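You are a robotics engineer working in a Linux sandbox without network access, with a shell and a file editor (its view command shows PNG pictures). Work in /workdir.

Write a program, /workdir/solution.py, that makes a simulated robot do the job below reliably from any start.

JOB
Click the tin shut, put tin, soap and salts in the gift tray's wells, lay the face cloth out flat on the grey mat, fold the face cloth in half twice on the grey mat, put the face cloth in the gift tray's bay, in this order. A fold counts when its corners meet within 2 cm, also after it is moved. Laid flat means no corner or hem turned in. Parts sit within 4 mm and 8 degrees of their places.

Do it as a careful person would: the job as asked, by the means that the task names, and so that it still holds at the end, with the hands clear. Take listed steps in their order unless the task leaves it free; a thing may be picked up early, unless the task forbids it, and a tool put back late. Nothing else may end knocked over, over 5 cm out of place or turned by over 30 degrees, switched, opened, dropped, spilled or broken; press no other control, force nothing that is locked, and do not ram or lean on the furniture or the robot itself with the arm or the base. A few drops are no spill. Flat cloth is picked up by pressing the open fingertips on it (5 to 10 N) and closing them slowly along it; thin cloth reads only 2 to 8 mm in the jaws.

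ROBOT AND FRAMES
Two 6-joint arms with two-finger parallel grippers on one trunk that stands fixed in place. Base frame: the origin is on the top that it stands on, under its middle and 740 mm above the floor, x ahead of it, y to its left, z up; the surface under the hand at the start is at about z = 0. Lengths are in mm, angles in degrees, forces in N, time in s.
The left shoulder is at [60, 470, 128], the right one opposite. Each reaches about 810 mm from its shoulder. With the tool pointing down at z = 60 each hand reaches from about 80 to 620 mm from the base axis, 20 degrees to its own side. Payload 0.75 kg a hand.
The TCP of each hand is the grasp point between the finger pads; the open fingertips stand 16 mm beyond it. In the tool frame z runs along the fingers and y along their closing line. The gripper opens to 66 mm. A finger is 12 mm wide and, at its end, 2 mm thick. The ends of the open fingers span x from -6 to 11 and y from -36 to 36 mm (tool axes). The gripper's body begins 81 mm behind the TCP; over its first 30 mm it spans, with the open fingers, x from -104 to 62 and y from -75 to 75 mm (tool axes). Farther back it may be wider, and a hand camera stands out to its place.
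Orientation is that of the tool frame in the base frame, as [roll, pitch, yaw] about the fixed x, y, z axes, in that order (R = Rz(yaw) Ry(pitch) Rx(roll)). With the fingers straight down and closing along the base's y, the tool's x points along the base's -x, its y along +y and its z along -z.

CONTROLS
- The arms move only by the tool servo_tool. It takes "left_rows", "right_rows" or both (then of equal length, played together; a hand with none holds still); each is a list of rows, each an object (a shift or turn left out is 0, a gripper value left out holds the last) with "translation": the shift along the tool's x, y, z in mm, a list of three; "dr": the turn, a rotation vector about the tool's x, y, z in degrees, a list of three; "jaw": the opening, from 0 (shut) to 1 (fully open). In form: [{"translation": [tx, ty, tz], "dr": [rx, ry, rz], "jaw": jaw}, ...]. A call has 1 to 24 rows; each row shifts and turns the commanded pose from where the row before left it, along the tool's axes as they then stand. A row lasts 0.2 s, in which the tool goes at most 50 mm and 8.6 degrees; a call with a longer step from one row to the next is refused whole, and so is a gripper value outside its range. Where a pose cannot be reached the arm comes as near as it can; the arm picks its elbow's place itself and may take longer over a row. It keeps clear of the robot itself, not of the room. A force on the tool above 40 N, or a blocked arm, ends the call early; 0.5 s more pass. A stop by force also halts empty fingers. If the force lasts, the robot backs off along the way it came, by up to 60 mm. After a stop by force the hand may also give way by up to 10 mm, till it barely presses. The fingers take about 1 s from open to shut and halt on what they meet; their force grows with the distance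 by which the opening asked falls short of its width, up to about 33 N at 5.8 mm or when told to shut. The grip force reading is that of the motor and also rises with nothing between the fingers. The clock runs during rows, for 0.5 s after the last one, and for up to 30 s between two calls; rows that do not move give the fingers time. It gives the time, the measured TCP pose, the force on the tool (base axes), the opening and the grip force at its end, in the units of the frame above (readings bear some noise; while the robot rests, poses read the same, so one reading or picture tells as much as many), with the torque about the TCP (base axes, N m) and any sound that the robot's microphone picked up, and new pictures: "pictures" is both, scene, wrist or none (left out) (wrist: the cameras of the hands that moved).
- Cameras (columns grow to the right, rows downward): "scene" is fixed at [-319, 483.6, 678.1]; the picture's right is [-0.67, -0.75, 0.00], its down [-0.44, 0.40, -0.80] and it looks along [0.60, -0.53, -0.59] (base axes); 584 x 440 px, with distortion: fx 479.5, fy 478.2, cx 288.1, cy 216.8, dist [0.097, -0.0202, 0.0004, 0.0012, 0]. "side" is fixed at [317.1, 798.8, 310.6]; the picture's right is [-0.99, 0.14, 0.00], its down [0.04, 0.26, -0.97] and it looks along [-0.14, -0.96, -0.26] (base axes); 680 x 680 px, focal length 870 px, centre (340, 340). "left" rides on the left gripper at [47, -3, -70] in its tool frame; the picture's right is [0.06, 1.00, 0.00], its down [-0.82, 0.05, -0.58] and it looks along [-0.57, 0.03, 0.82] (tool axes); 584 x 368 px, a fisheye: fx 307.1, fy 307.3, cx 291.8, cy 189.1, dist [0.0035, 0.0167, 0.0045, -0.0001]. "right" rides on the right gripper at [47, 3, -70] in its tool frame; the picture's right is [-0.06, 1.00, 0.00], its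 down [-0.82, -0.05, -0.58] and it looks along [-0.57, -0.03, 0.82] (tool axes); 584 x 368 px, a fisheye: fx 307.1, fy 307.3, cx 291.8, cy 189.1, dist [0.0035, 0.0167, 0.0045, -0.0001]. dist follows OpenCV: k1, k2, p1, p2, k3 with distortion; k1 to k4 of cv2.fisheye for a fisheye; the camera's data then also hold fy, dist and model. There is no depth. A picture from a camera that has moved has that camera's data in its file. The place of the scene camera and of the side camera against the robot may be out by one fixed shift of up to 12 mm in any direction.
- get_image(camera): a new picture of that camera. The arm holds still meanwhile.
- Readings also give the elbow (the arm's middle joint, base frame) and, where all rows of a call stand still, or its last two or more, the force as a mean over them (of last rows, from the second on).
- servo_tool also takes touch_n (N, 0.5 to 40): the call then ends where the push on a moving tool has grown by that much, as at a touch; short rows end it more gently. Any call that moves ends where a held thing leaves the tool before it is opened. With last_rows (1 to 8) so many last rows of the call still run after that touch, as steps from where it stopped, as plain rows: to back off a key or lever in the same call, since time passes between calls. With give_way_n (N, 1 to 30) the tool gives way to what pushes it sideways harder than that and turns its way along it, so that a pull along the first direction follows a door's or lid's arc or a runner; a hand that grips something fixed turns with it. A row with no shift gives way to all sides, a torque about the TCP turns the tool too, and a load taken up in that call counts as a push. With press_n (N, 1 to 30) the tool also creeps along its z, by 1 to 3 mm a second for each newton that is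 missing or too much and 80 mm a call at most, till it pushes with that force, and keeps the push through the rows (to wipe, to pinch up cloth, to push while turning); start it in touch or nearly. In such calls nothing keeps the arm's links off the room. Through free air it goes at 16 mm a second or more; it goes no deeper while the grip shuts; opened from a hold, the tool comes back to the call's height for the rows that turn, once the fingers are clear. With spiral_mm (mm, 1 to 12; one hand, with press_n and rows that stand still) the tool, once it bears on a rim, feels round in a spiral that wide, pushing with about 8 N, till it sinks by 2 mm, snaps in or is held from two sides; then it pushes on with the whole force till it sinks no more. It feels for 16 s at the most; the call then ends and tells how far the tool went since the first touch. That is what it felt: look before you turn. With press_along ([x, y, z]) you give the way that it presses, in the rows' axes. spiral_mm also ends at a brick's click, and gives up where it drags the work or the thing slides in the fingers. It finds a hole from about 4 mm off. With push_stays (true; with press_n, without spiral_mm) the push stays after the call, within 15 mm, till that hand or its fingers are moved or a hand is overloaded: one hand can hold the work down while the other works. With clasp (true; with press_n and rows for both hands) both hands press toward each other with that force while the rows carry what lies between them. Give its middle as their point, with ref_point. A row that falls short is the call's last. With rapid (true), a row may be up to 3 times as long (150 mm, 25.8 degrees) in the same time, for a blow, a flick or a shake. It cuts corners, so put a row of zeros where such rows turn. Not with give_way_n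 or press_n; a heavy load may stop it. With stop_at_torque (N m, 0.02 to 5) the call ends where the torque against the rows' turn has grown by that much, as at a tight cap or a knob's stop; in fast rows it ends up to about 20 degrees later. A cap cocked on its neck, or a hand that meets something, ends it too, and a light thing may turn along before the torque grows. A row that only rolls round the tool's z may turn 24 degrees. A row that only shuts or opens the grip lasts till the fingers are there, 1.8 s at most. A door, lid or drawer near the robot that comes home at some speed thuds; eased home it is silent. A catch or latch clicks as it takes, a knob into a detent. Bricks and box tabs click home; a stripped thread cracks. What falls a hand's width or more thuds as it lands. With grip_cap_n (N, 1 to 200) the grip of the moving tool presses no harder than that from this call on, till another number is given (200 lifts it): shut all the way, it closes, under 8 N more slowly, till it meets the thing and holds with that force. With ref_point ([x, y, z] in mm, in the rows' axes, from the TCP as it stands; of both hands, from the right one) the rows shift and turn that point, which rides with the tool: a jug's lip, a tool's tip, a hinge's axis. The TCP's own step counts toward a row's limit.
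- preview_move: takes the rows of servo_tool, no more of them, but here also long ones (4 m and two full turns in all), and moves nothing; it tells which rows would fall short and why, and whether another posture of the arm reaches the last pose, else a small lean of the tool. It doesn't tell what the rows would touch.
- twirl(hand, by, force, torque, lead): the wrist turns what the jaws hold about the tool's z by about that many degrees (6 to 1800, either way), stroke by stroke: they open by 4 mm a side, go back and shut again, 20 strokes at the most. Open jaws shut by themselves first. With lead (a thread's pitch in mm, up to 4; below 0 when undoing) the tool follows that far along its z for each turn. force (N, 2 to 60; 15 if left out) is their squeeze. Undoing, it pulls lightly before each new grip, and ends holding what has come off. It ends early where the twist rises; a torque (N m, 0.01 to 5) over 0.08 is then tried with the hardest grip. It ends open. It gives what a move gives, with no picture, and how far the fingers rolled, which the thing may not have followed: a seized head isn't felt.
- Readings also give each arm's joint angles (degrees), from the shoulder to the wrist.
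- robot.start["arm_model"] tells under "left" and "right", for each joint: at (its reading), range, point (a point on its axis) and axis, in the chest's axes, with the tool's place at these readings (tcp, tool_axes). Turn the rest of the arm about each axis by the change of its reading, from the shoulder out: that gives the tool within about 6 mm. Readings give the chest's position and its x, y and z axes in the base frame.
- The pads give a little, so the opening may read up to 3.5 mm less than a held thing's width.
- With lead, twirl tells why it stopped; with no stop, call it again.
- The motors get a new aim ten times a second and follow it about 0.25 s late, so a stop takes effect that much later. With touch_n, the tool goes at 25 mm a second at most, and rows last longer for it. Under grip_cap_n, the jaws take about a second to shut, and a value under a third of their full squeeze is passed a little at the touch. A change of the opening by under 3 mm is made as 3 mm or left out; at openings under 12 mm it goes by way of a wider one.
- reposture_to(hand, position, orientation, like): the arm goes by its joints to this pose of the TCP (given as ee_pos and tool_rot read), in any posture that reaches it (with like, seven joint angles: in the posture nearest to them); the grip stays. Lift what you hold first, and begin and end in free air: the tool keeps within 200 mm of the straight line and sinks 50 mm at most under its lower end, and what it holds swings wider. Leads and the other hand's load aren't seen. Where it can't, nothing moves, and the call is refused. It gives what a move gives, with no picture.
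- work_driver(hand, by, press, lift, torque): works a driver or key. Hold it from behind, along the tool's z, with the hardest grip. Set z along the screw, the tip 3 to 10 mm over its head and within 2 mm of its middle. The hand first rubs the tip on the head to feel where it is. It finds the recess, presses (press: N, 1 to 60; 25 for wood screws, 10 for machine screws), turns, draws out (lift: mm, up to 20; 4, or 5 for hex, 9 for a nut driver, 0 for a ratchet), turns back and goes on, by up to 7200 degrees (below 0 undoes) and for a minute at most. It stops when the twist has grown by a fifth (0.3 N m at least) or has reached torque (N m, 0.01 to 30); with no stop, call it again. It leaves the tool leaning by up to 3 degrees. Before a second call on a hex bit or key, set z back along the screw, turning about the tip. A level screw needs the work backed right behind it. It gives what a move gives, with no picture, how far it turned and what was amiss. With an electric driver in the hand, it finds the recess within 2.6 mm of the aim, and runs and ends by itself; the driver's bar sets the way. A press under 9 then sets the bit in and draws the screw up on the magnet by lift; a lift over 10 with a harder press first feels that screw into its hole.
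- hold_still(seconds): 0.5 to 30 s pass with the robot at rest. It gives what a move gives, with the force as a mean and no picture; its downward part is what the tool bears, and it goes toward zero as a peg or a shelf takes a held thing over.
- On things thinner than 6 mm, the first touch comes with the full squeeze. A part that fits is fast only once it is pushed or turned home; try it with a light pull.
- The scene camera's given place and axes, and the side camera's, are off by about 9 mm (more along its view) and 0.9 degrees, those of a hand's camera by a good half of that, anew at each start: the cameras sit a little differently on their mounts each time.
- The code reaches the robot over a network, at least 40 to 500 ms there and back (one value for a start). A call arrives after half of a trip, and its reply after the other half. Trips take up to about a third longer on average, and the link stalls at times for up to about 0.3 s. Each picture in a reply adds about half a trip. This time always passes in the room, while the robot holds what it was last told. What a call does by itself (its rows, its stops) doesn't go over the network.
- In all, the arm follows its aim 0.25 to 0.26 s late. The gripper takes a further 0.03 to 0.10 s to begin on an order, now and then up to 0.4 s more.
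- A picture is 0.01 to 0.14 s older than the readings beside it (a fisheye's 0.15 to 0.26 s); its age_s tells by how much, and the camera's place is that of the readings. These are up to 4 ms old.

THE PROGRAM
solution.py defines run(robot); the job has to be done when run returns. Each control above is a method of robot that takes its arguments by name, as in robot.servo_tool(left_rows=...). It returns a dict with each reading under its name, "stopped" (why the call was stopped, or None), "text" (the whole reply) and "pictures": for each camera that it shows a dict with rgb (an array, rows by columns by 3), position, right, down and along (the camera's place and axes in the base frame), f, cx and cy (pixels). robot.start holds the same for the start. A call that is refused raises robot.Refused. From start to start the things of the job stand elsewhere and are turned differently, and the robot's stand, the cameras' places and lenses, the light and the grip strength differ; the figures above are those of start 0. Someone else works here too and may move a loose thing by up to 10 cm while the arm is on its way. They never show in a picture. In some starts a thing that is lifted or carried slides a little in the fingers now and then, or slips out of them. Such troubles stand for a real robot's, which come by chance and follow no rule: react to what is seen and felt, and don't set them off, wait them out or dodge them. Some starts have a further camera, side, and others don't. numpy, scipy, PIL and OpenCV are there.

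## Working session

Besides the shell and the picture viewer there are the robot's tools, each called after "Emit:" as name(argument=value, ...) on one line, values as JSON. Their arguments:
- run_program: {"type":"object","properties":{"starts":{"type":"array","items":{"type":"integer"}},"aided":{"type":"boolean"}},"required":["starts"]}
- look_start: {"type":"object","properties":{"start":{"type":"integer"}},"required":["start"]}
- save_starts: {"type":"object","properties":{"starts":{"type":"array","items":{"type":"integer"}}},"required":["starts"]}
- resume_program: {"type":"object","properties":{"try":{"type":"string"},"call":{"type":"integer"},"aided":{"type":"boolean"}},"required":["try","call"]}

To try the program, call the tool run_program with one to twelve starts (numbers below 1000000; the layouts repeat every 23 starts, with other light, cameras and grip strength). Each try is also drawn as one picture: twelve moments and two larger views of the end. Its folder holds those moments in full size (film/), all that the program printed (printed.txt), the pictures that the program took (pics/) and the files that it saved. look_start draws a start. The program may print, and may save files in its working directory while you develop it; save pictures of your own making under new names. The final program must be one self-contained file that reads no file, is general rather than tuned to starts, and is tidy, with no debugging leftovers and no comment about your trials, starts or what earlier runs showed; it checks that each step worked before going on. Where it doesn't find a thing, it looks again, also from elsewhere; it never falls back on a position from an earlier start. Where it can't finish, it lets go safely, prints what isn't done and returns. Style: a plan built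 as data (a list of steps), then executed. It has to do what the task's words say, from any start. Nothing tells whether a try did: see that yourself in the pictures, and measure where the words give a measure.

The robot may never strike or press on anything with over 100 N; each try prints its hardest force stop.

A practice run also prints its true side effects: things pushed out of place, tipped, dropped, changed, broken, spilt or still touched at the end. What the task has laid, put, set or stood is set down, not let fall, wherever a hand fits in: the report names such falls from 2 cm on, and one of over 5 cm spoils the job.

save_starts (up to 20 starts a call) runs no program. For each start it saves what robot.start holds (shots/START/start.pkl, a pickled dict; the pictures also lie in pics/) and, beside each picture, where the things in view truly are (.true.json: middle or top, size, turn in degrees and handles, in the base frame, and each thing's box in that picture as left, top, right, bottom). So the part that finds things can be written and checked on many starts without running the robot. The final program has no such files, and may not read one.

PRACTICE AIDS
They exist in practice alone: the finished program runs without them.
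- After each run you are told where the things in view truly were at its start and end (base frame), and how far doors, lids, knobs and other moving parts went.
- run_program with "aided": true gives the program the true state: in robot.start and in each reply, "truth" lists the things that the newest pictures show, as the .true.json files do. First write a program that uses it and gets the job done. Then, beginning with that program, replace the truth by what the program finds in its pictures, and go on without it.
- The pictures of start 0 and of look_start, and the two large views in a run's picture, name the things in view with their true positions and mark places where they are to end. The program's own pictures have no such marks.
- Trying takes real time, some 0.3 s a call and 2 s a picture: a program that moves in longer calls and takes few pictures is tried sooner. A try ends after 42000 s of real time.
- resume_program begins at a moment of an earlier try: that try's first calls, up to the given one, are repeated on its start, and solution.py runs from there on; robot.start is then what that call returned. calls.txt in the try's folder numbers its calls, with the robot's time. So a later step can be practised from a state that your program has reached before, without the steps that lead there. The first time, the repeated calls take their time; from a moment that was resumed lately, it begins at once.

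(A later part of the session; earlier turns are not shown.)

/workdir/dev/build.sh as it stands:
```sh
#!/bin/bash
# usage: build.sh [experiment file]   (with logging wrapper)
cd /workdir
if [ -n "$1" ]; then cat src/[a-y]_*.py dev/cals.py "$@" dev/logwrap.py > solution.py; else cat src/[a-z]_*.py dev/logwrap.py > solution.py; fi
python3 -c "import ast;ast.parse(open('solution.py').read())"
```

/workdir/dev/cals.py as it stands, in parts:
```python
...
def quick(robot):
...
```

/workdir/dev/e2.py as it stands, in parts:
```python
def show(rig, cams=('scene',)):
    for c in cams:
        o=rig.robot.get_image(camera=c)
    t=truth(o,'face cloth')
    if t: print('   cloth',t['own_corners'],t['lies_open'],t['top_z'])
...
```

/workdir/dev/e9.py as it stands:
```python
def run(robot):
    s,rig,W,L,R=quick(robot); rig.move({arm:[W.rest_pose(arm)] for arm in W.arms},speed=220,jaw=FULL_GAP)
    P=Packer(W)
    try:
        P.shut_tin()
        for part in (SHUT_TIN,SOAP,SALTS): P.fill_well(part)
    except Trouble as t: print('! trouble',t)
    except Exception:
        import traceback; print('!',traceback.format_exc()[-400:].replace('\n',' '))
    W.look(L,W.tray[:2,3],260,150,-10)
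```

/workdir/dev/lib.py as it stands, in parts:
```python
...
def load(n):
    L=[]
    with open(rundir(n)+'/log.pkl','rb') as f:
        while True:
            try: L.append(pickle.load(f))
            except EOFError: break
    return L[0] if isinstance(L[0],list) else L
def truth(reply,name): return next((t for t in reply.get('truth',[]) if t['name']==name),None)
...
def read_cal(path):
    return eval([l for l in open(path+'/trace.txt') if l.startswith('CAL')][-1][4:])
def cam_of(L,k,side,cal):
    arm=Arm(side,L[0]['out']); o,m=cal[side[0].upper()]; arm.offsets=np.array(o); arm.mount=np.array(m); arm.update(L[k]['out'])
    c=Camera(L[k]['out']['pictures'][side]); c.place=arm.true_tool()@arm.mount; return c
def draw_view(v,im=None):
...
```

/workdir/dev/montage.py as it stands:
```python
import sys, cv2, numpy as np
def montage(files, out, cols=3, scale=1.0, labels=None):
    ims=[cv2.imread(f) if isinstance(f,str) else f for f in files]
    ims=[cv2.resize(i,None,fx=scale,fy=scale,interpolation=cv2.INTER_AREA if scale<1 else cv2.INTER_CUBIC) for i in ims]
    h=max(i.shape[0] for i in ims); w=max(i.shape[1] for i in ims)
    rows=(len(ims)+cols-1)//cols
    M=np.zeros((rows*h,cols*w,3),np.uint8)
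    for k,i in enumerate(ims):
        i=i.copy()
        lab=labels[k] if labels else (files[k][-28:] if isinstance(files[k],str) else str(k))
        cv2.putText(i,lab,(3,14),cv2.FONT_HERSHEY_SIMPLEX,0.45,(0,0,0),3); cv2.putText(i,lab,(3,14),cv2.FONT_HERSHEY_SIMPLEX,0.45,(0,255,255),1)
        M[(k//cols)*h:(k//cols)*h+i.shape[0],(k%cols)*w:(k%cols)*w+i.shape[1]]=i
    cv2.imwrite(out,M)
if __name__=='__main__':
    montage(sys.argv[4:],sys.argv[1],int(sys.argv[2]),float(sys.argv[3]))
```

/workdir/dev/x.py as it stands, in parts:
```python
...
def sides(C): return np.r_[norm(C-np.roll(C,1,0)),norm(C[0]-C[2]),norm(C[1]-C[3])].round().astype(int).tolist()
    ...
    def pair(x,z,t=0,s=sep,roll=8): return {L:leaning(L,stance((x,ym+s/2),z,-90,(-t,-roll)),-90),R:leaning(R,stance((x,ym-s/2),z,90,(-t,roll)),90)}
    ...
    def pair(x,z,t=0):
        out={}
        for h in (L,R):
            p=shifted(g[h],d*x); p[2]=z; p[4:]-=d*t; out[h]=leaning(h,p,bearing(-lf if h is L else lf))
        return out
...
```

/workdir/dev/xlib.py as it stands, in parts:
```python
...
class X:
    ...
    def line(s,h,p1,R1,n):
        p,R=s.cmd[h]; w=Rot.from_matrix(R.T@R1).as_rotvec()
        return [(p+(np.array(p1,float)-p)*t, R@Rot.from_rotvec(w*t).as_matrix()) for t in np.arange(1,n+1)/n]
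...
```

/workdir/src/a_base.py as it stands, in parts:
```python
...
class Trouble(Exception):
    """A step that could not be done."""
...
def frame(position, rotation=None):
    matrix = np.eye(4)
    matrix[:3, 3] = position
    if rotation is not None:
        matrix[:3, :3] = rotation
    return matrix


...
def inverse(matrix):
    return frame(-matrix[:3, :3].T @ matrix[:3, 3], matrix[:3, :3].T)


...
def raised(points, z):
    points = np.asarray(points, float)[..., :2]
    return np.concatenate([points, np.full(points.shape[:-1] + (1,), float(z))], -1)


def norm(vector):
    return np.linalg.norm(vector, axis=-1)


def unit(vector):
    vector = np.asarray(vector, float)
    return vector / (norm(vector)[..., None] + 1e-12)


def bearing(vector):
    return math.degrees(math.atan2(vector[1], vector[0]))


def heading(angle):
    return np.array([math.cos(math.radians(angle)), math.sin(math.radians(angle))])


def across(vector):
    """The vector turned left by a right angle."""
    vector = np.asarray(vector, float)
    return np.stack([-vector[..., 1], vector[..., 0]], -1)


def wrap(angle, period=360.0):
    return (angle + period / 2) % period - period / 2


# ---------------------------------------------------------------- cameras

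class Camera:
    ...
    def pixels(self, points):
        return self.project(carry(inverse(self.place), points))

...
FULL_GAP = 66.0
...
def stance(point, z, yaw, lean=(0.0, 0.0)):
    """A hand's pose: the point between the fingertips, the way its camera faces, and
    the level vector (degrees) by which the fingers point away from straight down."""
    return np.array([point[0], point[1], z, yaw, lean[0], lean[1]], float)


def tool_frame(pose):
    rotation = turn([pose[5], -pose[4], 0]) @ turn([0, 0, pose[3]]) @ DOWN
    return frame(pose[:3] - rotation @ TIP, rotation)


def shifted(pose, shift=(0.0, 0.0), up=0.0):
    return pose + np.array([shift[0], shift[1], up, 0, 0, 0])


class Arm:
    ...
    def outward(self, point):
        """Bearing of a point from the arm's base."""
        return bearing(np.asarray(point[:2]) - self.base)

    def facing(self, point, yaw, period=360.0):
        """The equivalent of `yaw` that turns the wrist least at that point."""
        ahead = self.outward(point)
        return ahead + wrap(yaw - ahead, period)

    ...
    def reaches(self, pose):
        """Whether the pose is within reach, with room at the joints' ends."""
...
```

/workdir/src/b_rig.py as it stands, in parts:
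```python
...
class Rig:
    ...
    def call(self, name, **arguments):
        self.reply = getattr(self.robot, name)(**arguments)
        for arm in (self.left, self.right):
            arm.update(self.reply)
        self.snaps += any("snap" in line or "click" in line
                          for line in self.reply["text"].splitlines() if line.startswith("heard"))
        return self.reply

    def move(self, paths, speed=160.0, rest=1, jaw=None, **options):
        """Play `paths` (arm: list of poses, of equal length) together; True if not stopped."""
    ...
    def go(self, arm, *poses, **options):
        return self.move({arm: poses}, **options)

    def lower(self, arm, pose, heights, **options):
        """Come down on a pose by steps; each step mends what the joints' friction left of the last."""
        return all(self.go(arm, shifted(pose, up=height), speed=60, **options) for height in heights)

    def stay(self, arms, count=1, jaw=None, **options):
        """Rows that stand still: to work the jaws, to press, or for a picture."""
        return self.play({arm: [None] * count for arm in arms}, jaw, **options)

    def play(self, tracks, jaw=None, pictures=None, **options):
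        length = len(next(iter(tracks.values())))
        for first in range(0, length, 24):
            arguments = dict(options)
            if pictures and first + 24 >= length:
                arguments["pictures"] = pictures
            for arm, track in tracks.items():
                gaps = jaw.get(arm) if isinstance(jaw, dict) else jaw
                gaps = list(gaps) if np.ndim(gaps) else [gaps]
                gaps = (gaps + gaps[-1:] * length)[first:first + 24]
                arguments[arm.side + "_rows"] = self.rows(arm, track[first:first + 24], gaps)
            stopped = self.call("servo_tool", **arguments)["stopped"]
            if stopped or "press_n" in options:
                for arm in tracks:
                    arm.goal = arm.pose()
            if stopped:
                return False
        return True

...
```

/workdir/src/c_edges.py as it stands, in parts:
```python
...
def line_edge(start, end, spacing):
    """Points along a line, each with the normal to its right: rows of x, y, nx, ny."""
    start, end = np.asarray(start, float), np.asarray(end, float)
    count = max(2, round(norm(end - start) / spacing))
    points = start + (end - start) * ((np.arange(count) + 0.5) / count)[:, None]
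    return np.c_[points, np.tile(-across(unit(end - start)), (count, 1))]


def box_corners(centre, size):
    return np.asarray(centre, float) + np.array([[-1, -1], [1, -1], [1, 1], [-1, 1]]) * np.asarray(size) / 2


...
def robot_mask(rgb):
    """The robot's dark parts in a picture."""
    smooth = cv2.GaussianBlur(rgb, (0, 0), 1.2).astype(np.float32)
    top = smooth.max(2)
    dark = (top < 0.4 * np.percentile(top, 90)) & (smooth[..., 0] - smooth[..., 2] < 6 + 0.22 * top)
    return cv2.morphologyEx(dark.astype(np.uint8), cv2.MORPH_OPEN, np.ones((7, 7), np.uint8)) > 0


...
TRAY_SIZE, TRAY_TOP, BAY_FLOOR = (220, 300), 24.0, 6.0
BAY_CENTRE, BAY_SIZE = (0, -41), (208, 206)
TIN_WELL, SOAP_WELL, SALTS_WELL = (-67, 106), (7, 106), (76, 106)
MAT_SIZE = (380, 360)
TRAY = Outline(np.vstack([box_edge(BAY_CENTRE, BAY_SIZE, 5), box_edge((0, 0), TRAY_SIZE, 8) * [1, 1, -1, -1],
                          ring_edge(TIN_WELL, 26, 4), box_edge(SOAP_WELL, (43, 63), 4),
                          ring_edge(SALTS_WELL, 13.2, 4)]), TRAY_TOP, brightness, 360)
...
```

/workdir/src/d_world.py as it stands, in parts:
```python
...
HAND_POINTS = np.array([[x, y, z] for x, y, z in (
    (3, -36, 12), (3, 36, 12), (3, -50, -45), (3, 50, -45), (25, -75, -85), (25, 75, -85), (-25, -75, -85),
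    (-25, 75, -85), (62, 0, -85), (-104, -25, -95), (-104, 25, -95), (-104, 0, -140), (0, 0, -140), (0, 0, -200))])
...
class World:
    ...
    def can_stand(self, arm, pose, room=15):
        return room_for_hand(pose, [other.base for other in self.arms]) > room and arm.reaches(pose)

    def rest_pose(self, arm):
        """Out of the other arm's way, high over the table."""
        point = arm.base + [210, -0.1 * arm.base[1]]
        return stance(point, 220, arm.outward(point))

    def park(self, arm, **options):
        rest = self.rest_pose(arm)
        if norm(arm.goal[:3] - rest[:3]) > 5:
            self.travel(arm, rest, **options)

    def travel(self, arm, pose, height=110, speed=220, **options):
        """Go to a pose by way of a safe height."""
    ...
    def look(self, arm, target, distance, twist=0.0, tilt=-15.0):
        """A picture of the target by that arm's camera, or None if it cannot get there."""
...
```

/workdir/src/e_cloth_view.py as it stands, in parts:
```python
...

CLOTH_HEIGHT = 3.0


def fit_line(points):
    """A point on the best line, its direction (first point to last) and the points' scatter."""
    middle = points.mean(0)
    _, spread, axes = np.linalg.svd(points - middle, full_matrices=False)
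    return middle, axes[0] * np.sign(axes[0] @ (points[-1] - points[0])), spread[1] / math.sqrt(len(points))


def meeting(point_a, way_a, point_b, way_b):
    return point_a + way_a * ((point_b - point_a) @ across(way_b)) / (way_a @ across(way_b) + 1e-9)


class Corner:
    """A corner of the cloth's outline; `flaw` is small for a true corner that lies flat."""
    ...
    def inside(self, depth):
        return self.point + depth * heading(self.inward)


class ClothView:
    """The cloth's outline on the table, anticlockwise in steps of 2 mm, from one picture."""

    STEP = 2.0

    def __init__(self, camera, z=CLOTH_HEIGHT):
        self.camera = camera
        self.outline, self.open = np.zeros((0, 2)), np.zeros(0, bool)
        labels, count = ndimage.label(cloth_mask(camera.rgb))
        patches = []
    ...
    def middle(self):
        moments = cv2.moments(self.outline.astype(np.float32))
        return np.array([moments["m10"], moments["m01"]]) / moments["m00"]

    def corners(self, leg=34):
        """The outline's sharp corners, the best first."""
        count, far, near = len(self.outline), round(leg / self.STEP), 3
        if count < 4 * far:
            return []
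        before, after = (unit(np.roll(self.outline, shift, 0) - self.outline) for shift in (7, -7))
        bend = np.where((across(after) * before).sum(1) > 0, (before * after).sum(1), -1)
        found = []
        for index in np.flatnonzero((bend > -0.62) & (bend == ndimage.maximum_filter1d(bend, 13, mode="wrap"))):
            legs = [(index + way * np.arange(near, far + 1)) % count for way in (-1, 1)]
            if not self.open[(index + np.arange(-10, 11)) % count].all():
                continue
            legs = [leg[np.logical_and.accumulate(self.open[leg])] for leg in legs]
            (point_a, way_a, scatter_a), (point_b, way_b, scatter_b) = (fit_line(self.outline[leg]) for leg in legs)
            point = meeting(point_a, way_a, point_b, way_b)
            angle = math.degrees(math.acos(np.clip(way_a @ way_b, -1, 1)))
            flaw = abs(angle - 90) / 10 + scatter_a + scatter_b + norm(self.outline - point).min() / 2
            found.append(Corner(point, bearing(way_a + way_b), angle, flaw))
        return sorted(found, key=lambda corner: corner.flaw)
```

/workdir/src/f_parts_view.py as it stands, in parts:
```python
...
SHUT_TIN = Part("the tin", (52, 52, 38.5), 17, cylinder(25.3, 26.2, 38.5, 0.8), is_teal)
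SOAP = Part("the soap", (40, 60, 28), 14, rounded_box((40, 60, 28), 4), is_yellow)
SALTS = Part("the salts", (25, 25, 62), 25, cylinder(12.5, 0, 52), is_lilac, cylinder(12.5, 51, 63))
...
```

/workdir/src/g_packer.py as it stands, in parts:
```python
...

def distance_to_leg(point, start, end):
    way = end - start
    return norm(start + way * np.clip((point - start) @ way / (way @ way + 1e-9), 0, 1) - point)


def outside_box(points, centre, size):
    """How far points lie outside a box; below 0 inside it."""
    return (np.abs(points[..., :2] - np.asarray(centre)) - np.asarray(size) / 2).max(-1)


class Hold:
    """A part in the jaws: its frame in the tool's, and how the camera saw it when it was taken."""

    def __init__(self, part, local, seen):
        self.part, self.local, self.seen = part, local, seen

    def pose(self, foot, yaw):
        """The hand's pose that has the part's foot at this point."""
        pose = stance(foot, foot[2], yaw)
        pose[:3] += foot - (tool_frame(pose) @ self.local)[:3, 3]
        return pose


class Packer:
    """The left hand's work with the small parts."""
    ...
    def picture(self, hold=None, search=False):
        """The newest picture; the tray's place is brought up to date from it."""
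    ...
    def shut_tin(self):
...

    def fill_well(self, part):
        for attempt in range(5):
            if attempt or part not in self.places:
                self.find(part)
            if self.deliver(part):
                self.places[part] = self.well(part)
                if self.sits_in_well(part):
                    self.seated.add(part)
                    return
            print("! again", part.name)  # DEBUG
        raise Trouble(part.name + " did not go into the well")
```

```bash
cd /workdir
python3 - <<'EOF'
import re
p='/workdir/src/b_rig.py'; s=open(p).read()
s=s.replace('''            stopped = self.call("servo_tool", **arguments)["stopped"]
''','''            reply = self.call("servo_tool", **arguments)
            stopped = reply["stopped"] or ("out of reach" in reply["text"]
                                           and any(norm((arm.pose() - arm.goal)[:3]) > 15 for arm in tracks))
''')
open(p,'w').write(s)

p='/workdir/src/e_cloth_view.py'; s=open(p).read()
s=s.replace('''CLOTH_HEIGHT = 3.0
''','''CLOTH_SIDE, CLOTH_HEIGHT = 280.0, 3.0
''')
s=s.replace('''class ClothView:
''','''def outside_polygon(points, polygon):
    """How far each point lies outside a polygon; below 0 inside it."""
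    polygon = np.asarray(polygon, np.float32)
    return np.array([-cv2.pointPolygonTest(polygon, (float(x), float(y)), True) for x, y in points])


class Sheet:
    """The four-sided figure that fits an outline. Its corners: far right, far left, near left, near right."""

    def __init__(self, outline):
        corners = cv2.boxPoints(cv2.minAreaRect(outline.astype(np.float32))).astype(float)
        corners = np.array(sorted(corners, key=lambda corner: (bearing(corner - corners.mean(0)) + 90) % 360))
        for reach in (16, 6, 4):
            lines = [self.edge(outline, a, b, reach) for a, b in zip(corners, np.roll(corners, -1, 0))]
            corners = np.array([meeting(*lines[k - 1], *lines[k]) for k in range(4)])
        self.corners, self.middle = corners, corners.mean(0)
        self.sides = norm(np.roll(corners, -1, 0) - corners)
        self.ahead = unit(corners[0] + corners[1] - corners[2] - corners[3])
        self.size = np.array([self.sides[1::2].mean(), self.sides[::2].mean()])
        self.misfit = max(np.abs(outside_polygon(outline, corners)).max(), outside_polygon(corners, outline).max() - 2)

    @staticmethod
    def edge(outline, start, end, reach):
        way = unit(end - start)
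        share = (outline - start) @ way / norm(end - start)
        near = (np.abs((outline - start) @ across(way)) < reach) & (np.abs(share - 0.5) < 0.44)
        return fit_line(outline[near][np.argsort(share[near])])[:2] if near.sum() > 12 else (start, way)

    def corner(self, index):
        return Corner(self.corners[index], bearing(self.middle - self.corners[index]), 90.0, 0.0)


class ClothView:
''')
s=s.replace('''    def corners(self, leg=34):''','''    def front(self, way, depth):
        """The point `depth` inside the outline, straight that way from its middle."""
        ray = self.middle + np.outer(np.arange(0, 260, 2.0), way)
        return ray[max(np.flatnonzero(outside_polygon(ray, self.outline) < -depth), default=0)]

    def full_square(self):
        """The corners of the square that the cloth would cover if it lay open."""
        best = (-1.0, None)
        for angle in range(90):
            axes = np.array([heading(angle), heading(angle + 90)])
            local = self.outline @ axes.T
            ends = np.array([np.percentile(local, 2, 0) + CLOTH_SIDE / 2, np.percentile(local, 98, 0) - CLOTH_SIDE / 2])
            for x, y in np.ndindex(2, 2):
                centre = np.array([ends[x, 0], ends[y, 1]])
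                score = np.exp(-(outside_box(local, centre, (CLOTH_SIDE, CLOTH_SIDE)) / 4) ** 2).sum()
                if score > best[0]:
                    best = (score, box_corners(centre, (CLOTH_SIDE, CLOTH_SIDE)) @ axes)
        return best[1]

    def corners(self, leg=34):''')
open(p,'w').write(s)

# move outside_box / distance_to_leg to the geometry section
p='/workdir/src/g_packer.py'; s=open(p).read()
a=s.index('def distance_to_leg'); b=s.index('class Hold:')
helpers=s[a:b]; s=s[:a]+s[b:]
s=s.replace('''    def fill_well(self, part):''','''    def find_tray(self):
        for distance, twist, tilt in self.VIEWS:
            if self.world.look(self.arm, self.world.tray[:2, 3], distance + 40, twist, tilt):
                self.picture(search=True)
                if self.tray_seen:
                    return
        raise Trouble("the gift tray could not be found")

    def wall_grip(self, shift):
        """A pose astride the bay's wall, as nearly in line with the tray's middle and the shift as may be."""
        tray, half = self.world.tray, np.array(TRAY_SIZE) / 2 - 3
        spots = [((side * half[0], y), 90) for side in (-1, 1) for y in range(-115, 11, 25)]
        spots += [((x, -half[1]), 0) for x in range(-75, 76, 25)]
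        spots = [(carry(tray, raised(local, 0))[:2], bearing(tray[:, 0]) + yaw) for local, yaw in spots]
        for point, yaw in sorted(spots, key=lambda spot: abs((spot[0] - tray[:2, 3]) @ across(shift))):
            pose = stance(point, BAY_FLOOR + 7, self.arm.facing(point, yaw, 180))
            if all(self.world.can_stand(self.arm, shifted(pose, share * shift), 30) for share in (0, 1)):
                return pose
        raise Trouble("the gift tray's wall is out of reach")

    def slide_tray(self, point):
        """Slide the tray by its wall till its middle is at that point."""
        for _ in range(4):
            self.find_tray()
            shift = point - self.world.tray[:2, 3]
            print("!  tray off", shift, "%.1f" % bearing(self.world.tray[:, 0]))  # DEBUG
            if norm(shift) < 8:
                return
            pose = self.wall_grip(shift)
            self.world.travel(self.arm, shifted(pose, up=45), jaw=26, rest=3)
            if self.rig.lower(self.arm, pose, (18, 0)):
                self.rig.stay([self.arm], 3, jaw=0)
                if self.arm.gap > 2 and self.rig.go(self.arm, shifted(pose, shift), speed=50):
                    self.world.places[TRAY] = frame(raised(shift, 0)) @ self.world.tray
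                self.rig.stay([self.arm], 2, jaw=24)
            self.rise()
        raise Trouble("the gift tray would not slide")

    def fill_well(self, part):''')
open(p,'w').write(s)
p='/workdir/src/a_base.py'; s=open(p).read()
s=s.replace('''# ---------------------------------------------------------------- cameras''',helpers+'''# ---------------------------------------------------------------- cameras''')
open(p,'w').write(s)

p='/workdir/src/d_world.py'; s=open(p).read()
s=s.replace('''    def rest_pose(self, arm):''','''    def headroom(self, pose):
        """How far the hand's body stays above the tray and the filled wells."""
        points = carry(inverse(self.tray) @ tool_frame(pose), HAND_POINTS[2:])
        tops = np.where(outside_box(points, (0, 0), TRAY_SIZE) < 12, TRAY_TOP, 0.0)
        tops[outside_box(points, (0, TIN_WELL[1]), (186, 60)) < 18] = 68
        return (points[:, 2] - tops).min()

    def rest_pose(self, arm):''')
s=s.replace('''        if norm(arm.goal[:3] - rest[:3]) > 5:
            self.travel(arm, rest, **options)
''','''        if norm(arm.goal[:3] - rest[:3]) > 5 and not self.travel(arm, rest, **options):
            free = stance(arm.goal[:2] + [60, 0], arm.goal[2] + 80, arm.goal[3])
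            if not (self.rig.go(arm, free, speed=80) and self.travel(arm, rest, **options)):
                raise Trouble("the " + arm.side + " arm is held up")
''')
open(p,'w').write(s)
EOF
cat > src/h_hands.py <<'EOF'


# ---------------------------------------------------------------- cloth moves

class Hands:
    """The ways of looking at, sliding, pinching and laying cloth."""

    VIEWS = ((450, 150, -25), (500, -150, -25), (500, 90, -25), (520, -90, -25), (520, 0, -25))

    def __init__(self, world):
        self.world, self.rig = world, world.rig
        self.left, self.right = world.arms

    def glance(self, arm, point, distance, twist, tilt, height):
        """The cloth in two pictures from one pose, the fingers open and shut, each filling in the other."""
        self.world.park(self.left if arm is self.right else self.right)
        camera = self.world.look(arm, point, distance, twist, tilt)
        if camera is None:
            return None
        self.rig.stay([arm], 6, jaw=0, pictures="wrist")
        shut = self.world.camera(arm)
        hidden = ndimage.binary_dilation(robot_mask(shut.rgb), iterations=5)
        shut.rgb = np.where(hidden[..., None], camera.rgb, shut.rgb)
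        return ClothView(shut, height)

    def view(self, arm, point, height=CLOTH_HEIGHT, scale=1.0):
        """The most complete view that can be had of the cloth near a point; None if it does not show."""
        best = None
        for distance, twist, tilt in self.VIEWS:
            view = self.glance(arm, point, distance * scale, twist, tilt, height)
            if view is None or view.area < 3000:
                if best is None and view is not None:
                    return None
                continue
            print("   view", view.middle, "area %.2f" % (view.area / CLOTH_SIDE ** 2), "open %.2f" % view.open.mean())  # DEBUG
            best = view if best is None or view.open.mean() > best.open.mean() else best
            if view.whole:
                break
            point = view.middle
        return best

    def fits(self, arm, pose):
        return self.world.headroom(pose) > 6 and self.world.can_stand(arm, pose, 20)

    def leaned(self, arm, pose, axis=None, most=45):
        """The pose with the least added lean that suits the arm, along `axis` if given; None if there is none."""
        ways = [heading(arm.outward(pose) + more) for more in (0, 45, -45, 90, -90, 135, -135, 180)]
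        for lean in range(0, most + 1, 3):
            for way in (ways if axis is None else [axis, -axis])[:None if lean else 1]:
                candidate = pose + np.r_[0, 0, 0, 0, way * lean]
                if self.fits(arm, candidate):
                    return candidate
        return None

    def reach(self, arm, pose, axis=None):
        found = self.leaned(arm, pose, axis)
        if found is None:
            print("! unreachable", arm.side, pose)  # DEBUG
            raise Trouble("the face cloth is out of the " + arm.side + " hand's reach")
        return found

    def come_down(self, poses, gap, height):
        """Bring the fingertips from above to `height` over their poses."""
        if len(poses) == 1:
            self.world.park(self.left if self.right in poses else self.right)
        return all(self.world.travel(arm, self.reach(arm, shifted(pose, up=60)), jaw=gap, rest=0)
                   for arm, pose in sorted(poses.items(), key=lambda item: item[0] is self.left)) and all(
            self.rig.move({arm: [shifted(pose, up=up)] for arm, pose in poses.items()}, speed=70, rest=0)
            for up in (height + 8, height))

    def rise(self, arms, jaw=None):
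        self.rig.move({arm: [self.leaned(arm, shifted(arm.goal, up=50)) if self.fits(arm, arm.goal)
                             else shifted(arm.goal, up=50)] for arm in arms}, speed=120, rest=0, jaw=jaw)

    def slide(self, strokes, force=4.0):
        """Press shut fingertips on the cloth and draw it along; `strokes` gives each arm's first and last point."""
        ends = {}
        for arm, points in strokes.items():
            side = 1 if arm is self.right else -1
            ends[arm] = [self.reach(arm, stance(point, 0, 90 * side, (-6, 8 * side)) if len(strokes) > 1
                                    else stance(point, 0, arm.outward(np.mean(points, 0)))) for point in points]
        if self.come_down({arm: first for arm, (first, _) in ends.items()}, 0, 9):
            count = int(np.clip(max(norm((last - first)[:2]) for first, last in ends.values()) / 18, 3, 16))
            shares = np.r_[np.arange(1, count + 1) / count, 1]
            self.rig.play({arm: [None] * 7 + [shifted(first + (last - first) * share, up=9) for share in shares]
                           for arm, (first, last) in ends.items()}, press_n=force)
        self.rise(strokes)

    def pinch(self, grips, height=8.0, force=6.0, gap=64.0):
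        """Press the open fingertips on the cloth and close them along it; True if every hand holds some."""
        if self.come_down(grips, gap, height):
            self.rig.stay(grips, 11, jaw=[gap] * 7 + [gap * 2 / 3, gap / 3, 0], press_n=force)
        print("!  gaps", [arm.gap for arm in grips])  # DEBUG
        return self.holds(grips)

    def holds(self, arms):
        return all(2.5 < arm.gap < 40 for arm in arms)

    @staticmethod
    def laying(end, way, run, lean):
        """The poses by which hanging cloth is drawn out along `way`; the fingers point back at the end."""
        shares = np.array([-0.05, 0.0, 0.2, 0.4, 0.6, 0.8, 1.0])
        heights = np.array([175, 150, 108, 72, 42, 20, 18]) + end[2] - 18
        return [np.r_[end[:2] + way * run * (share - 1), height, end[3], end[4:] - way * lean * np.clip(share / 0.8, 0, 1)]
                for share, height in zip(shares, heights)]

    def carry(self, paths, speed):
        return self.rig.move(paths, speed=speed) and self.holds(paths)

    def let_go(self, arms, gap):
        """Open the jaws and draw the fingers back along their own line."""
        self.rig.stay(arms, 3, jaw=gap)
        backs = {arm: arm.goal - np.r_[45 * tool_frame(arm.goal)[:3, 2], 0, 0, 0] for arm in arms}
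        self.rig.move({arm: [back, shifted(back, up=45)] for arm, back in backs.items()}, speed=90, rest=0)
EOF
cat > src/i_folder.py <<'EOF'


# ---------------------------------------------------------------- laying out, folding and packing the cloth

class Folder:
    """The steps with the face cloth."""

    FIRST_BIAS, FIRST_RUN, FIRST_LEAN = -8.0, 170, 40
    SECOND_BIAS, SECOND_RUN, SECOND_LEAN = (0.0, 0.0), 220, 35

    def __init__(self, world, packer):
        self.world, self.packer, self.hands = world, packer, Hands(world)
        self.left, self.right = world.arms
        self.tray_home = self.goal = self.view = None

    # ------------------------------------------------------------ room on the mat

    def tray_edge(self):
        """How far to the right the tray reaches."""
        return carry(self.world.tray, raised(box_corners((0, 0), TRAY_SIZE), 0))[:, 1].min()

    def make_room(self):
        """Choose the cloth's place on the mat, and slide the tray off it if need be."""
        mat, slack = self.world.mat[:2, 3], (np.array(MAT_SIZE) - CLOTH_SIDE) / 2 - 10
        lack = mat[1] - slack[1] + CLOTH_SIDE / 2 + 15 - self.tray_edge()
        if lack > 0:
            self.tray_home = self.world.tray[:2, 3] if self.tray_home is None else self.tray_home
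            self.packer.slide_tray(self.world.tray[:2, 3] + [0, lack + 25])
        wish = min(-55, self.tray_edge() - 25) - CLOTH_SIDE / 2
        self.goal = np.array([mat[0] + slack[0], np.clip(wish, mat[1] - slack[1], mat[1] + slack[1])])

    def put_tray_back(self):
        if self.tray_home is not None:
            self.packer.slide_tray(self.tray_home)

    # ------------------------------------------------------------ seeing

    def find(self, point=None, height=CLOTH_HEIGHT, scale=1.0):
        """Look at the cloth where it is expected, else all over the table."""
        spots = [(self.right, self.goal + offset) for offset in ([80, -280], [0, 0], [220, -100], [120, -450])]
        spots += [(self.left, self.world.tray[:2, 3]), (self.left, np.array([400.0, 150.0]))]
        for arm, spot in ([] if point is None else [(self.right, point)]) + spots:
            self.view = self.hands.view(arm, spot, height, scale)
            if self.view is not None:
                return self.view
            scale = 1.0
        raise Trouble("the face cloth could not be found")

    def lies_flat(self):
        sheet = Sheet(self.view.outline)
        print("!  sheet %.2f" % (self.view.area / CLOTH_SIDE ** 2), sheet.sides.round(), "%.1f" % sheet.misfit, self.view.whole, tell(self))  # DEBUG
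        return self.view.whole and sheet.misfit < 8 and np.abs(sheet.sides - CLOTH_SIDE).max() < 12

    def goal_corners(self, inset=0.0):
        return np.roll(box_corners(self.goal, np.full(2, CLOTH_SIDE - 2 * inset)), -1, 0)

    def lies_in_place(self):
        sheet = Sheet(self.view.outline)
        return norm(sheet.corners - self.goal_corners()).max() < 25 and outside_box(
            carry(inverse(self.world.mat), raised(sheet.corners, 0)), (0, 0), MAT_SIZE).max() < 2

    # ------------------------------------------------------------ laying out

    def draw_out(self):
        """Draw the heap by its best corner to the far left of the mat."""
        end = self.goal + [200, 115]
        corners = [corner for corner in self.view.corners() if corner.flaw < 6]
        print("   corners", [(c.point.round(), round(c.inward), round(float(c.flaw), 1)) for c in corners])  # DEBUG
        if corners:
            start = min(corners, key=lambda corner: corner.flaw + norm(corner.point - end) / 40).inside(22)
        else:
            start = self.view.front(unit(end - self.view.middle), 18)
        self.hands.slide({self.right: (start, end)})
        self.find(end + unit(start - end) * 150)

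    def near_hem(self):
        """Two neighbouring corners, left and right, by which both hands can draw the cloth to its place."""
        corners = [corner for corner in self.view.corners() if corner.flaw < 6]
        print("   corners", [(c.point.round(), round(c.inward), round(float(c.flaw), 1)) for c in corners])  # DEBUG
        pairs = [(a, b) for a in corners for b in corners
                 if 200 < norm(a.point - b.point) < 295 and abs(wrap(bearing(a.point - b.point) - 90)) < 60
                 and (self.view.middle - a.point) @ across(b.point - a.point) > 0
                 and self.hands.leaned(self.left, stance(a.inside(24), 0, -90), most=30) is not None]
        return min(pairs, key=lambda pair: pair[0].flaw + pair[1].flaw, default=None)

    def spread(self, hem):
        ends = self.goal_corners(17)
        self.hands.slide({self.left: (hem[0].inside(24), ends[2]), self.right: (hem[1].inside(24), ends[3])})
        self.find(self.goal)

    def free_run(self, start, way, most):
        """How far a fingertip can draw the cloth that way before it nears the tray, the robot or the wall."""
        for length in range(0, int(most), 10):
            point = start + way * (length + 10)
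            if (point[0] > 530 and way[0] > 0 or point[0] < 110 and way[0] < 0
                    or point[1] > self.goal[1] + 115 and way[1] > 0 or point[1] < -580 and way[1] < 0
                    or not 175 < norm(point - self.right.base) < 660):
                return length
        return most

    def draw(self, way, length):
        start = self.view.front(way, 18)
        shift = way * self.free_run(start, way, length)
        print("!  draw", start.round(), shift.round())  # DEBUG
        self.hands.slide({self.right: (start, start + shift)})
        self.find(self.view.middle + shift)

    def unroll(self):
        """Draw the cloth away from what is turned under, which rolls out behind it."""
        square = self.view.full_square()
        rim = np.vstack([line_edge(a, b, 10)[:, :2] for a, b in zip(square, np.roll(square, -1, 0))] + [square])
        lack = np.maximum(outside_polygon(rim, self.view.outline), 0.1)
        way = -unit(lack ** 2 @ (rim - square.mean(0)))
        length = 2 * lack.max() + 90
        short = length - self.free_run(self.view.front(way, 18), way, length)
        if short > 30:
            self.draw(-way, short)
        self.draw(way, length)

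    def lay_flat(self):
        self.find()
        self.draw_out()
        spread = False
        for _ in range(8):
            flat, hem = self.lies_flat(), self.near_hem()
            if flat and self.lies_in_place():
                return
            if flat:
                sheet = Sheet(self.view.outline)
                shift = self.goal - sheet.middle
                if hem and (norm(shift) < 50 or unit(shift)[0] < -0.6):
                    self.spread((sheet.corner(2), sheet.corner(3)))
                else:
                    shift += [110, -15]
                    self.draw(unit(shift), norm(shift))
            elif hem and not spread:
                self.spread(hem)
                spread = True
            else:
                self.unroll()
        raise Trouble("the face cloth would not lie flat")

    # ------------------------------------------------------------ folding

    def fold_once(self):
        """Lift the cloth's middle line by its ends and lay it over, so that the halves lie on each other."""
        hands, sheet = self.hands, Sheet(self.view.outline)
        way, side = sheet.ahead, across(sheet.ahead)
        grips, paths = {}, {}
        for arm, ends, inward in ((self.left, [1, 2], -side), (self.right, [0, 3], side)):
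            point = sheet.corners[ends].mean(0) + way * self.FIRST_BIAS + inward * 16
            pose = stance(point, 0, bearing(inward), inward * 8)
            grips[arm] = hands.reach(arm, pose, inward)
            path = hands.laying(shifted(pose, way * 75, 18), way, self.FIRST_RUN, self.FIRST_LEAN)
            paths[arm] = [hands.reach(arm, step, inward) for step in [shifted(pose, up=35), shifted(pose, -way * 25, 110)] + path]
        done = hands.pinch(grips) and hands.carry(paths, 100)
        hands.let_go(grips, 22)
        self.find(sheet.middle, 8.0, 0.85)
        strip = Sheet(self.view.outline)
        print("!  strip", strip.sides.round(), "%.1f" % strip.misfit, tell(self))  # DEBUG
        if not done or strip.misfit > 12 or strip.size[0] > 160 or not 265 < strip.size[1] < 297:
            raise Trouble("the first fold's corners do not meet")
EOF
cat > dev/tell.py <<'EOF'

def corners_now(rig,cam='side'):
    r=rig.robot
    o=r.get_image(camera=cam if cam in r.start['pictures'] else 'scene'); t=truth(o,'face cloth')
    if t is None: t=truth(r.get_image(camera='scene'),'face cloth')
    return t
def tell(F,way=None):
    t=corners_now(F.world.rig)
    if t is None: return 'unseen'
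    C=np.array(t['own_corners']); print('   cloth',C.astype(int).tolist(),t['lies_open'],t['top_z'])
    D=norm(C[:,None,:2]-C[None,:,:2]); o=t['lies_open']
    if D.max()<120:
        a=np.array([0,1.]) if way is None else way; Q=(C[:,:2]-C[:,:2].mean(0))@np.array([a,-across(a)]).T
        return '<4:%.0f al%s ac%s z%s top%.0f>'%(D.max(),Q[:,0].round().astype(int),Q[:,1].round().astype(int),C[:,2].astype(int),t['top_z'])
    if max(D[1,2],D[0,3])<60: return '<2: %s %s>'%((C[2]-C[1]).astype(int),(C[3]-C[0]).astype(int))
    return '<%.2f %s>'%(o,norm(C-np.roll(C,-1,0)).round().astype(int))
EOF
cat > dev/e11.py <<'EOF'

STARTS=[0,1,3,4,5,6,7,8,9,11,12,15]
def run(robot):
    s,rig,W,L,R=quick(robot); v=STARTS.index(s)
    P=Packer(W); F=Folder(W,P); H=F.hands
    rig.move({arm:[W.rest_pose(arm)] for arm in W.arms},speed=220,jaw=FULL_GAP)
    P.shut_tin()
    for p in (SHUT_TIN,SOAP,SALTS): P.fill_well(p)
    F.FIRST_BIAS=[-4,-9][v%2]; F.FIRST_RUN=[150,190][v//2%2]
    try:
        F.make_room(); F.lay_flat(); F.fold_once()
        strip=Sheet(F.view.outline); way=across(strip.ahead)
        pose=stance(strip.middle+strip.ahead*[0,22,-22][v%3],0,R.facing(strip.middle,bearing(strip.ahead),180))
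        print('! v',F.FIRST_BIAS,F.FIRST_RUN,[0,22,-22][v%3])
        if not H.pinch({R:H.reach(R,pose,strip.ahead)},height=15): return
        for k,(run_,lean) in enumerate([[(190,25),(250,45)],[(190,45),(250,25)],[(250,35),(190,35)],[(290,45),(220,35)]][v//3]):
            for adv in range(100,-1,-10):
                path=[H.leaned(R,p,strip.ahead,20) for p in H.laying(shifted(pose,way*adv,24),way,run_,lean)]
                if all(p is not None for p in path): break
            else: print('! no path'); return
            up=[shifted(R.goal,up=40),shifted(pose,up=120)] if k==0 else [path[3],shifted(path[2],way*40,50)]
            if not H.carry({R:up+path[:1]},100): print('! lost'); return
            print('! hang',tell(F,way)) if k==0 else 0
            if not H.carry({R:path[1:]},100): print('! lost'); return
            print('! lay',run_,lean,adv,tell(F,way))
        last=R.goal.copy(); H.let_go([R],34)
        F.find(last[:2]-way*60,14.,0.7); sq=Sheet(F.view.outline); print('! square',sq.sides.round(),'%.1f'%sq.misfit,tell(F,way))
        mode=[0,1,2,1,2,0,2,0,1,0,1,3][v]; edge=sq.corners[1:3].mean(0); way=across(sq.ahead)
        W.park(R); yaw=L.facing(edge,bearing(sq.ahead),180)
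        if mode==0:
            g=last.copy(); g[3]=yaw; g=H.reach(L,g,sq.ahead); back=g-np.r_[50*tool_frame(g)[:3,2],0,0,0]
            W.travel(L,back,jaw=50,rest=2,pictures='wrist'); rig.go(L,g,speed=60,pictures='wrist'); rig.stay([L],4,jaw=0,pictures='wrist'); print('!  gap',L.gap)
        else:
            g=[0,stance(edge-way*22,0,yaw,-way*8),stance(edge-way*16,0,L.facing(edge,bearing(way),180),-way*8),stance(edge-way*38,0,yaw)][mode]
            H.pinch({L:H.reach(L,g)},height=24)
        g=L.goal.copy(); g[4:]=0
        if not H.carry({L:[H.reach(L,shifted(g,-way*a,z-g[2])) for a,z in ((5,55),(30,120),(40,185))]},90): print('! lost',mode); return
        print('! hangL',mode,tell(F,way))
        bay=carry(W.tray,raised(BAY_CENTRE,0))[:2]
        for sg in sorted((1,-1),key=lambda sg: sg*W.tray[:2,0]@heading(L.outward(bay))):
            d=sg*W.tray[:2,0]; yaw=g[3]+wrap(bearing(d)-bearing(way)); tip=bay+d*58
            yaw=L.facing(tip,yaw)
            path=[H.leaned(L,p,None,20) for p in H.laying(stance(tip,32,yaw),d,200,35)]
            if all(p is not None for p in path): break
        else: print('! no bay path'); return
        if not H.carry({L:[shifted(path[0],up=25)]},120) or not H.carry({L:path},90): print('! lost'); return
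        print('! laid',tell(F,d))
        H.let_go([L],34 if mode!=2 else 60)
        vw=H.view(L,bay,20.,0.7); sq=Sheet(vw.outline); print('! bay',sq.sides.round(),carry(inverse(W.tray),raised(sq.middle,0))[:2]-BAY_CENTRE,tell(F,d))
        F.put_tray_back()
    except Trouble as e: print('! trouble',e)
EOF
dev/build.sh dev/tell.py dev/e11.py; cat > dev/t22.py <<'EOF'
exec(open('/workdir/dev/lib.py').read())
import time
ims=[]
for s,k in ((11,None),(1,None),(16,None),(3,None)):
    L=load('/workdir/runs/013_start%d'%s); cal=read_cal('/workdir/runs/013_start%d'%s)
    for i,c in enumerate(L):
        if i and 'right' in (c['out'].get('pictures') or {}) and c['out']['right_ee_pos'][2]>200:
            v=ClothView(cam_of(L,i,'right',cal)); t=time.time(); sh=Sheet(v.outline); sq=v.full_square(); f=v.front(np.array([0,1.]),18)
            print(s,i,sh.sides.round(),round(sh.misfit,1),'%.2f'%(time.time()-t))
            im=draw_view(v)
            for Q,col in((sh.corners,(0,255,255)),(sq,(255,255,0))): cv2.polylines(im,[v.camera.pixels(raised(Q,3)).round().astype(np.int32)],True,col)
            ims.append(im)
montage(ims,'/workdir/tmp/m1.png',4,0.7,None)
EOF
python3 dev/t22.py
```

```text
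11 3 [276. 136. 198. 127.] 51.2 0.03
11 9 [247. 271. 222. 265.] 40.2 0.03
11 50 [283. 137. 287. 143.] 17.3 0.02
11 63 [167. 153. 146. 140.] 5.8 0.02
1 3 [135.  96. 174. 156.] 11.9 0.02
1 9 [316. 195. 251. 215.] 90.9 0.03
1 51 [223. 192. 218. 154.] 22.4 0.02
1 64 [311. 231. 265. 155.] 80.6 0.03
16 3 [204. 237.  87. 286.] 112.6 0.02
16 9 [250. 219. 306. 196.] 86.7 0.03
16 49 [275. 141. 284. 138.] 28.5 0.02
16 62 [150. 129. 160. 153.] 12.1 0.02
3 2 [269. 139. 198. 134.] 56.6 0.02
3 8 [300. 255. 201. 222.] 59.6 0.03
3 48 [312. 138. 289. 157.] 46.8 0.03
3 61 [157. 133. 172. 198.] 35.6 0.02
```

View /workdir/tmp/m1.png

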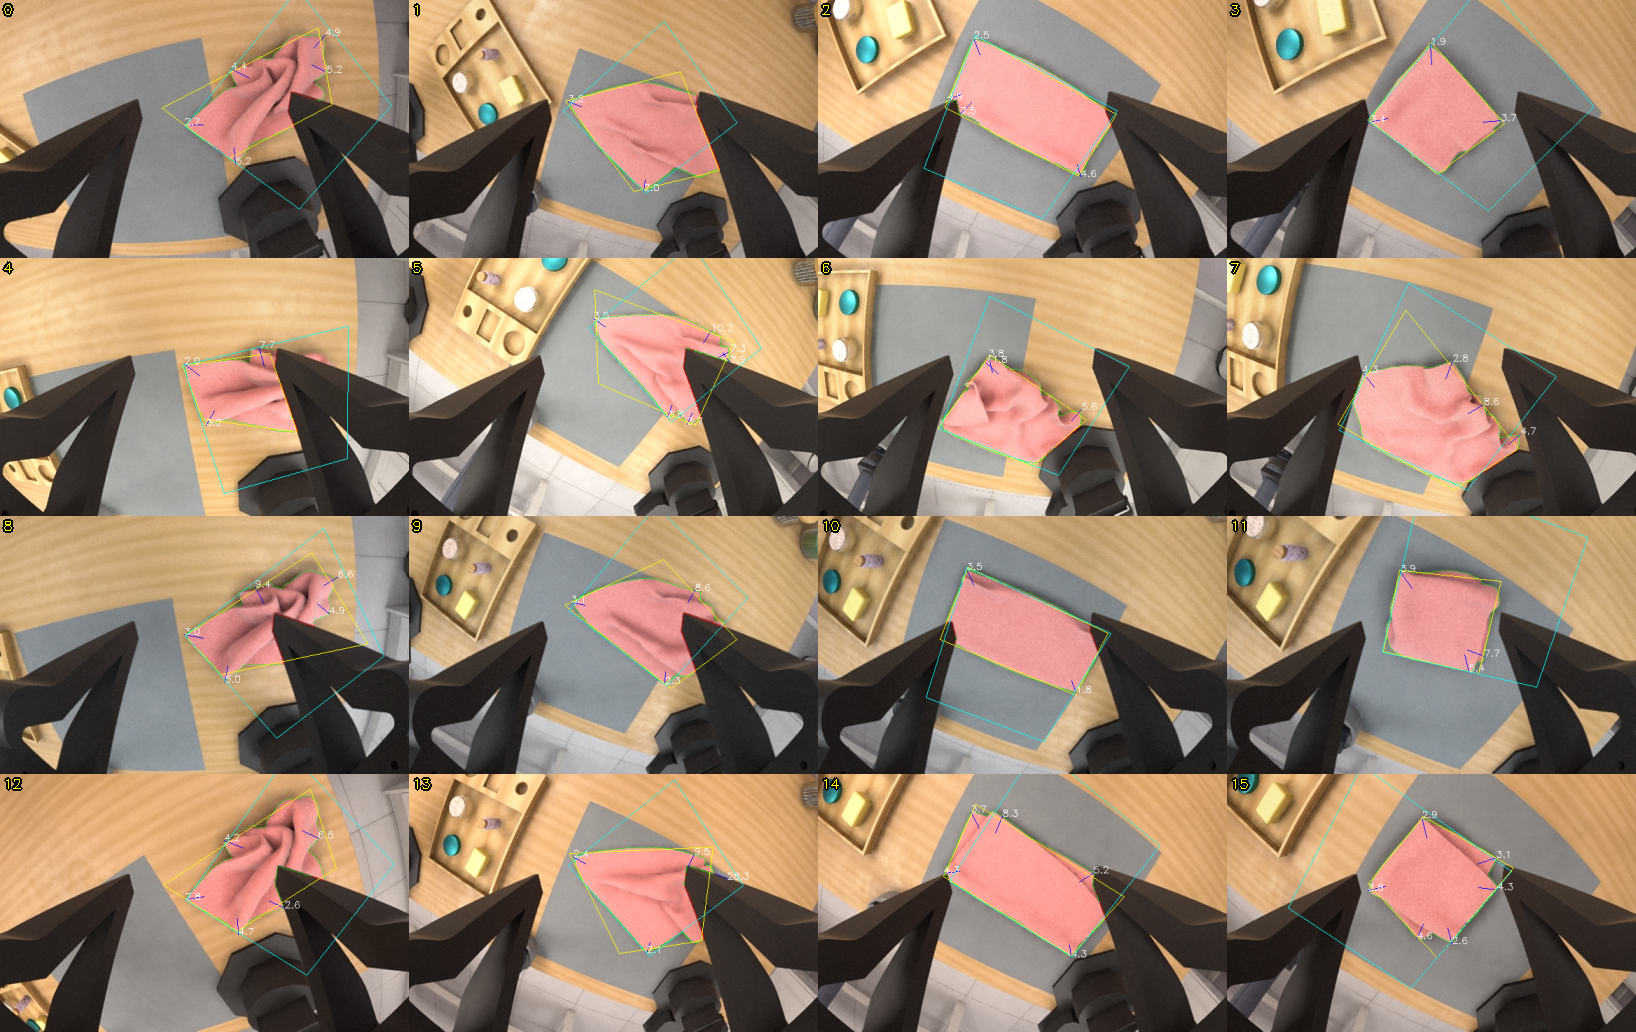

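```bash
cd /workdir; cat > dev/t23.py <<'EOF'
exec(open('/workdir/dev/lib.py').read())
L=load('/workdir/runs/013_start11')
a=L[50]['out']['pictures']['right']['rgb']; b=L[34]['out']['pictures']['right']['rgb']
ma,mb=robot_mask(a),robot_mask(b)
im=np.zeros(a.shape,np.uint8); im[...,0]=ma*255; im[...,2]=mb*255
free=np.pad(~(ma&ndimage.binary_dilation(mb,iterations=5)),1); d=ndimage.distance_transform_edt(free); print(d.max(),np.unravel_index(d.argmax(),d.shape), d[[100,110,120,130,140,150,160],292])
cv2.imwrite('/workdir/tmp/m1.png',im)
EOF
python3 dev/t23.py
```

```text
135.0 (np.int64(135), np.int64(294)) [100.   110.   120.   130.   130.92 125.54 120.75]
```

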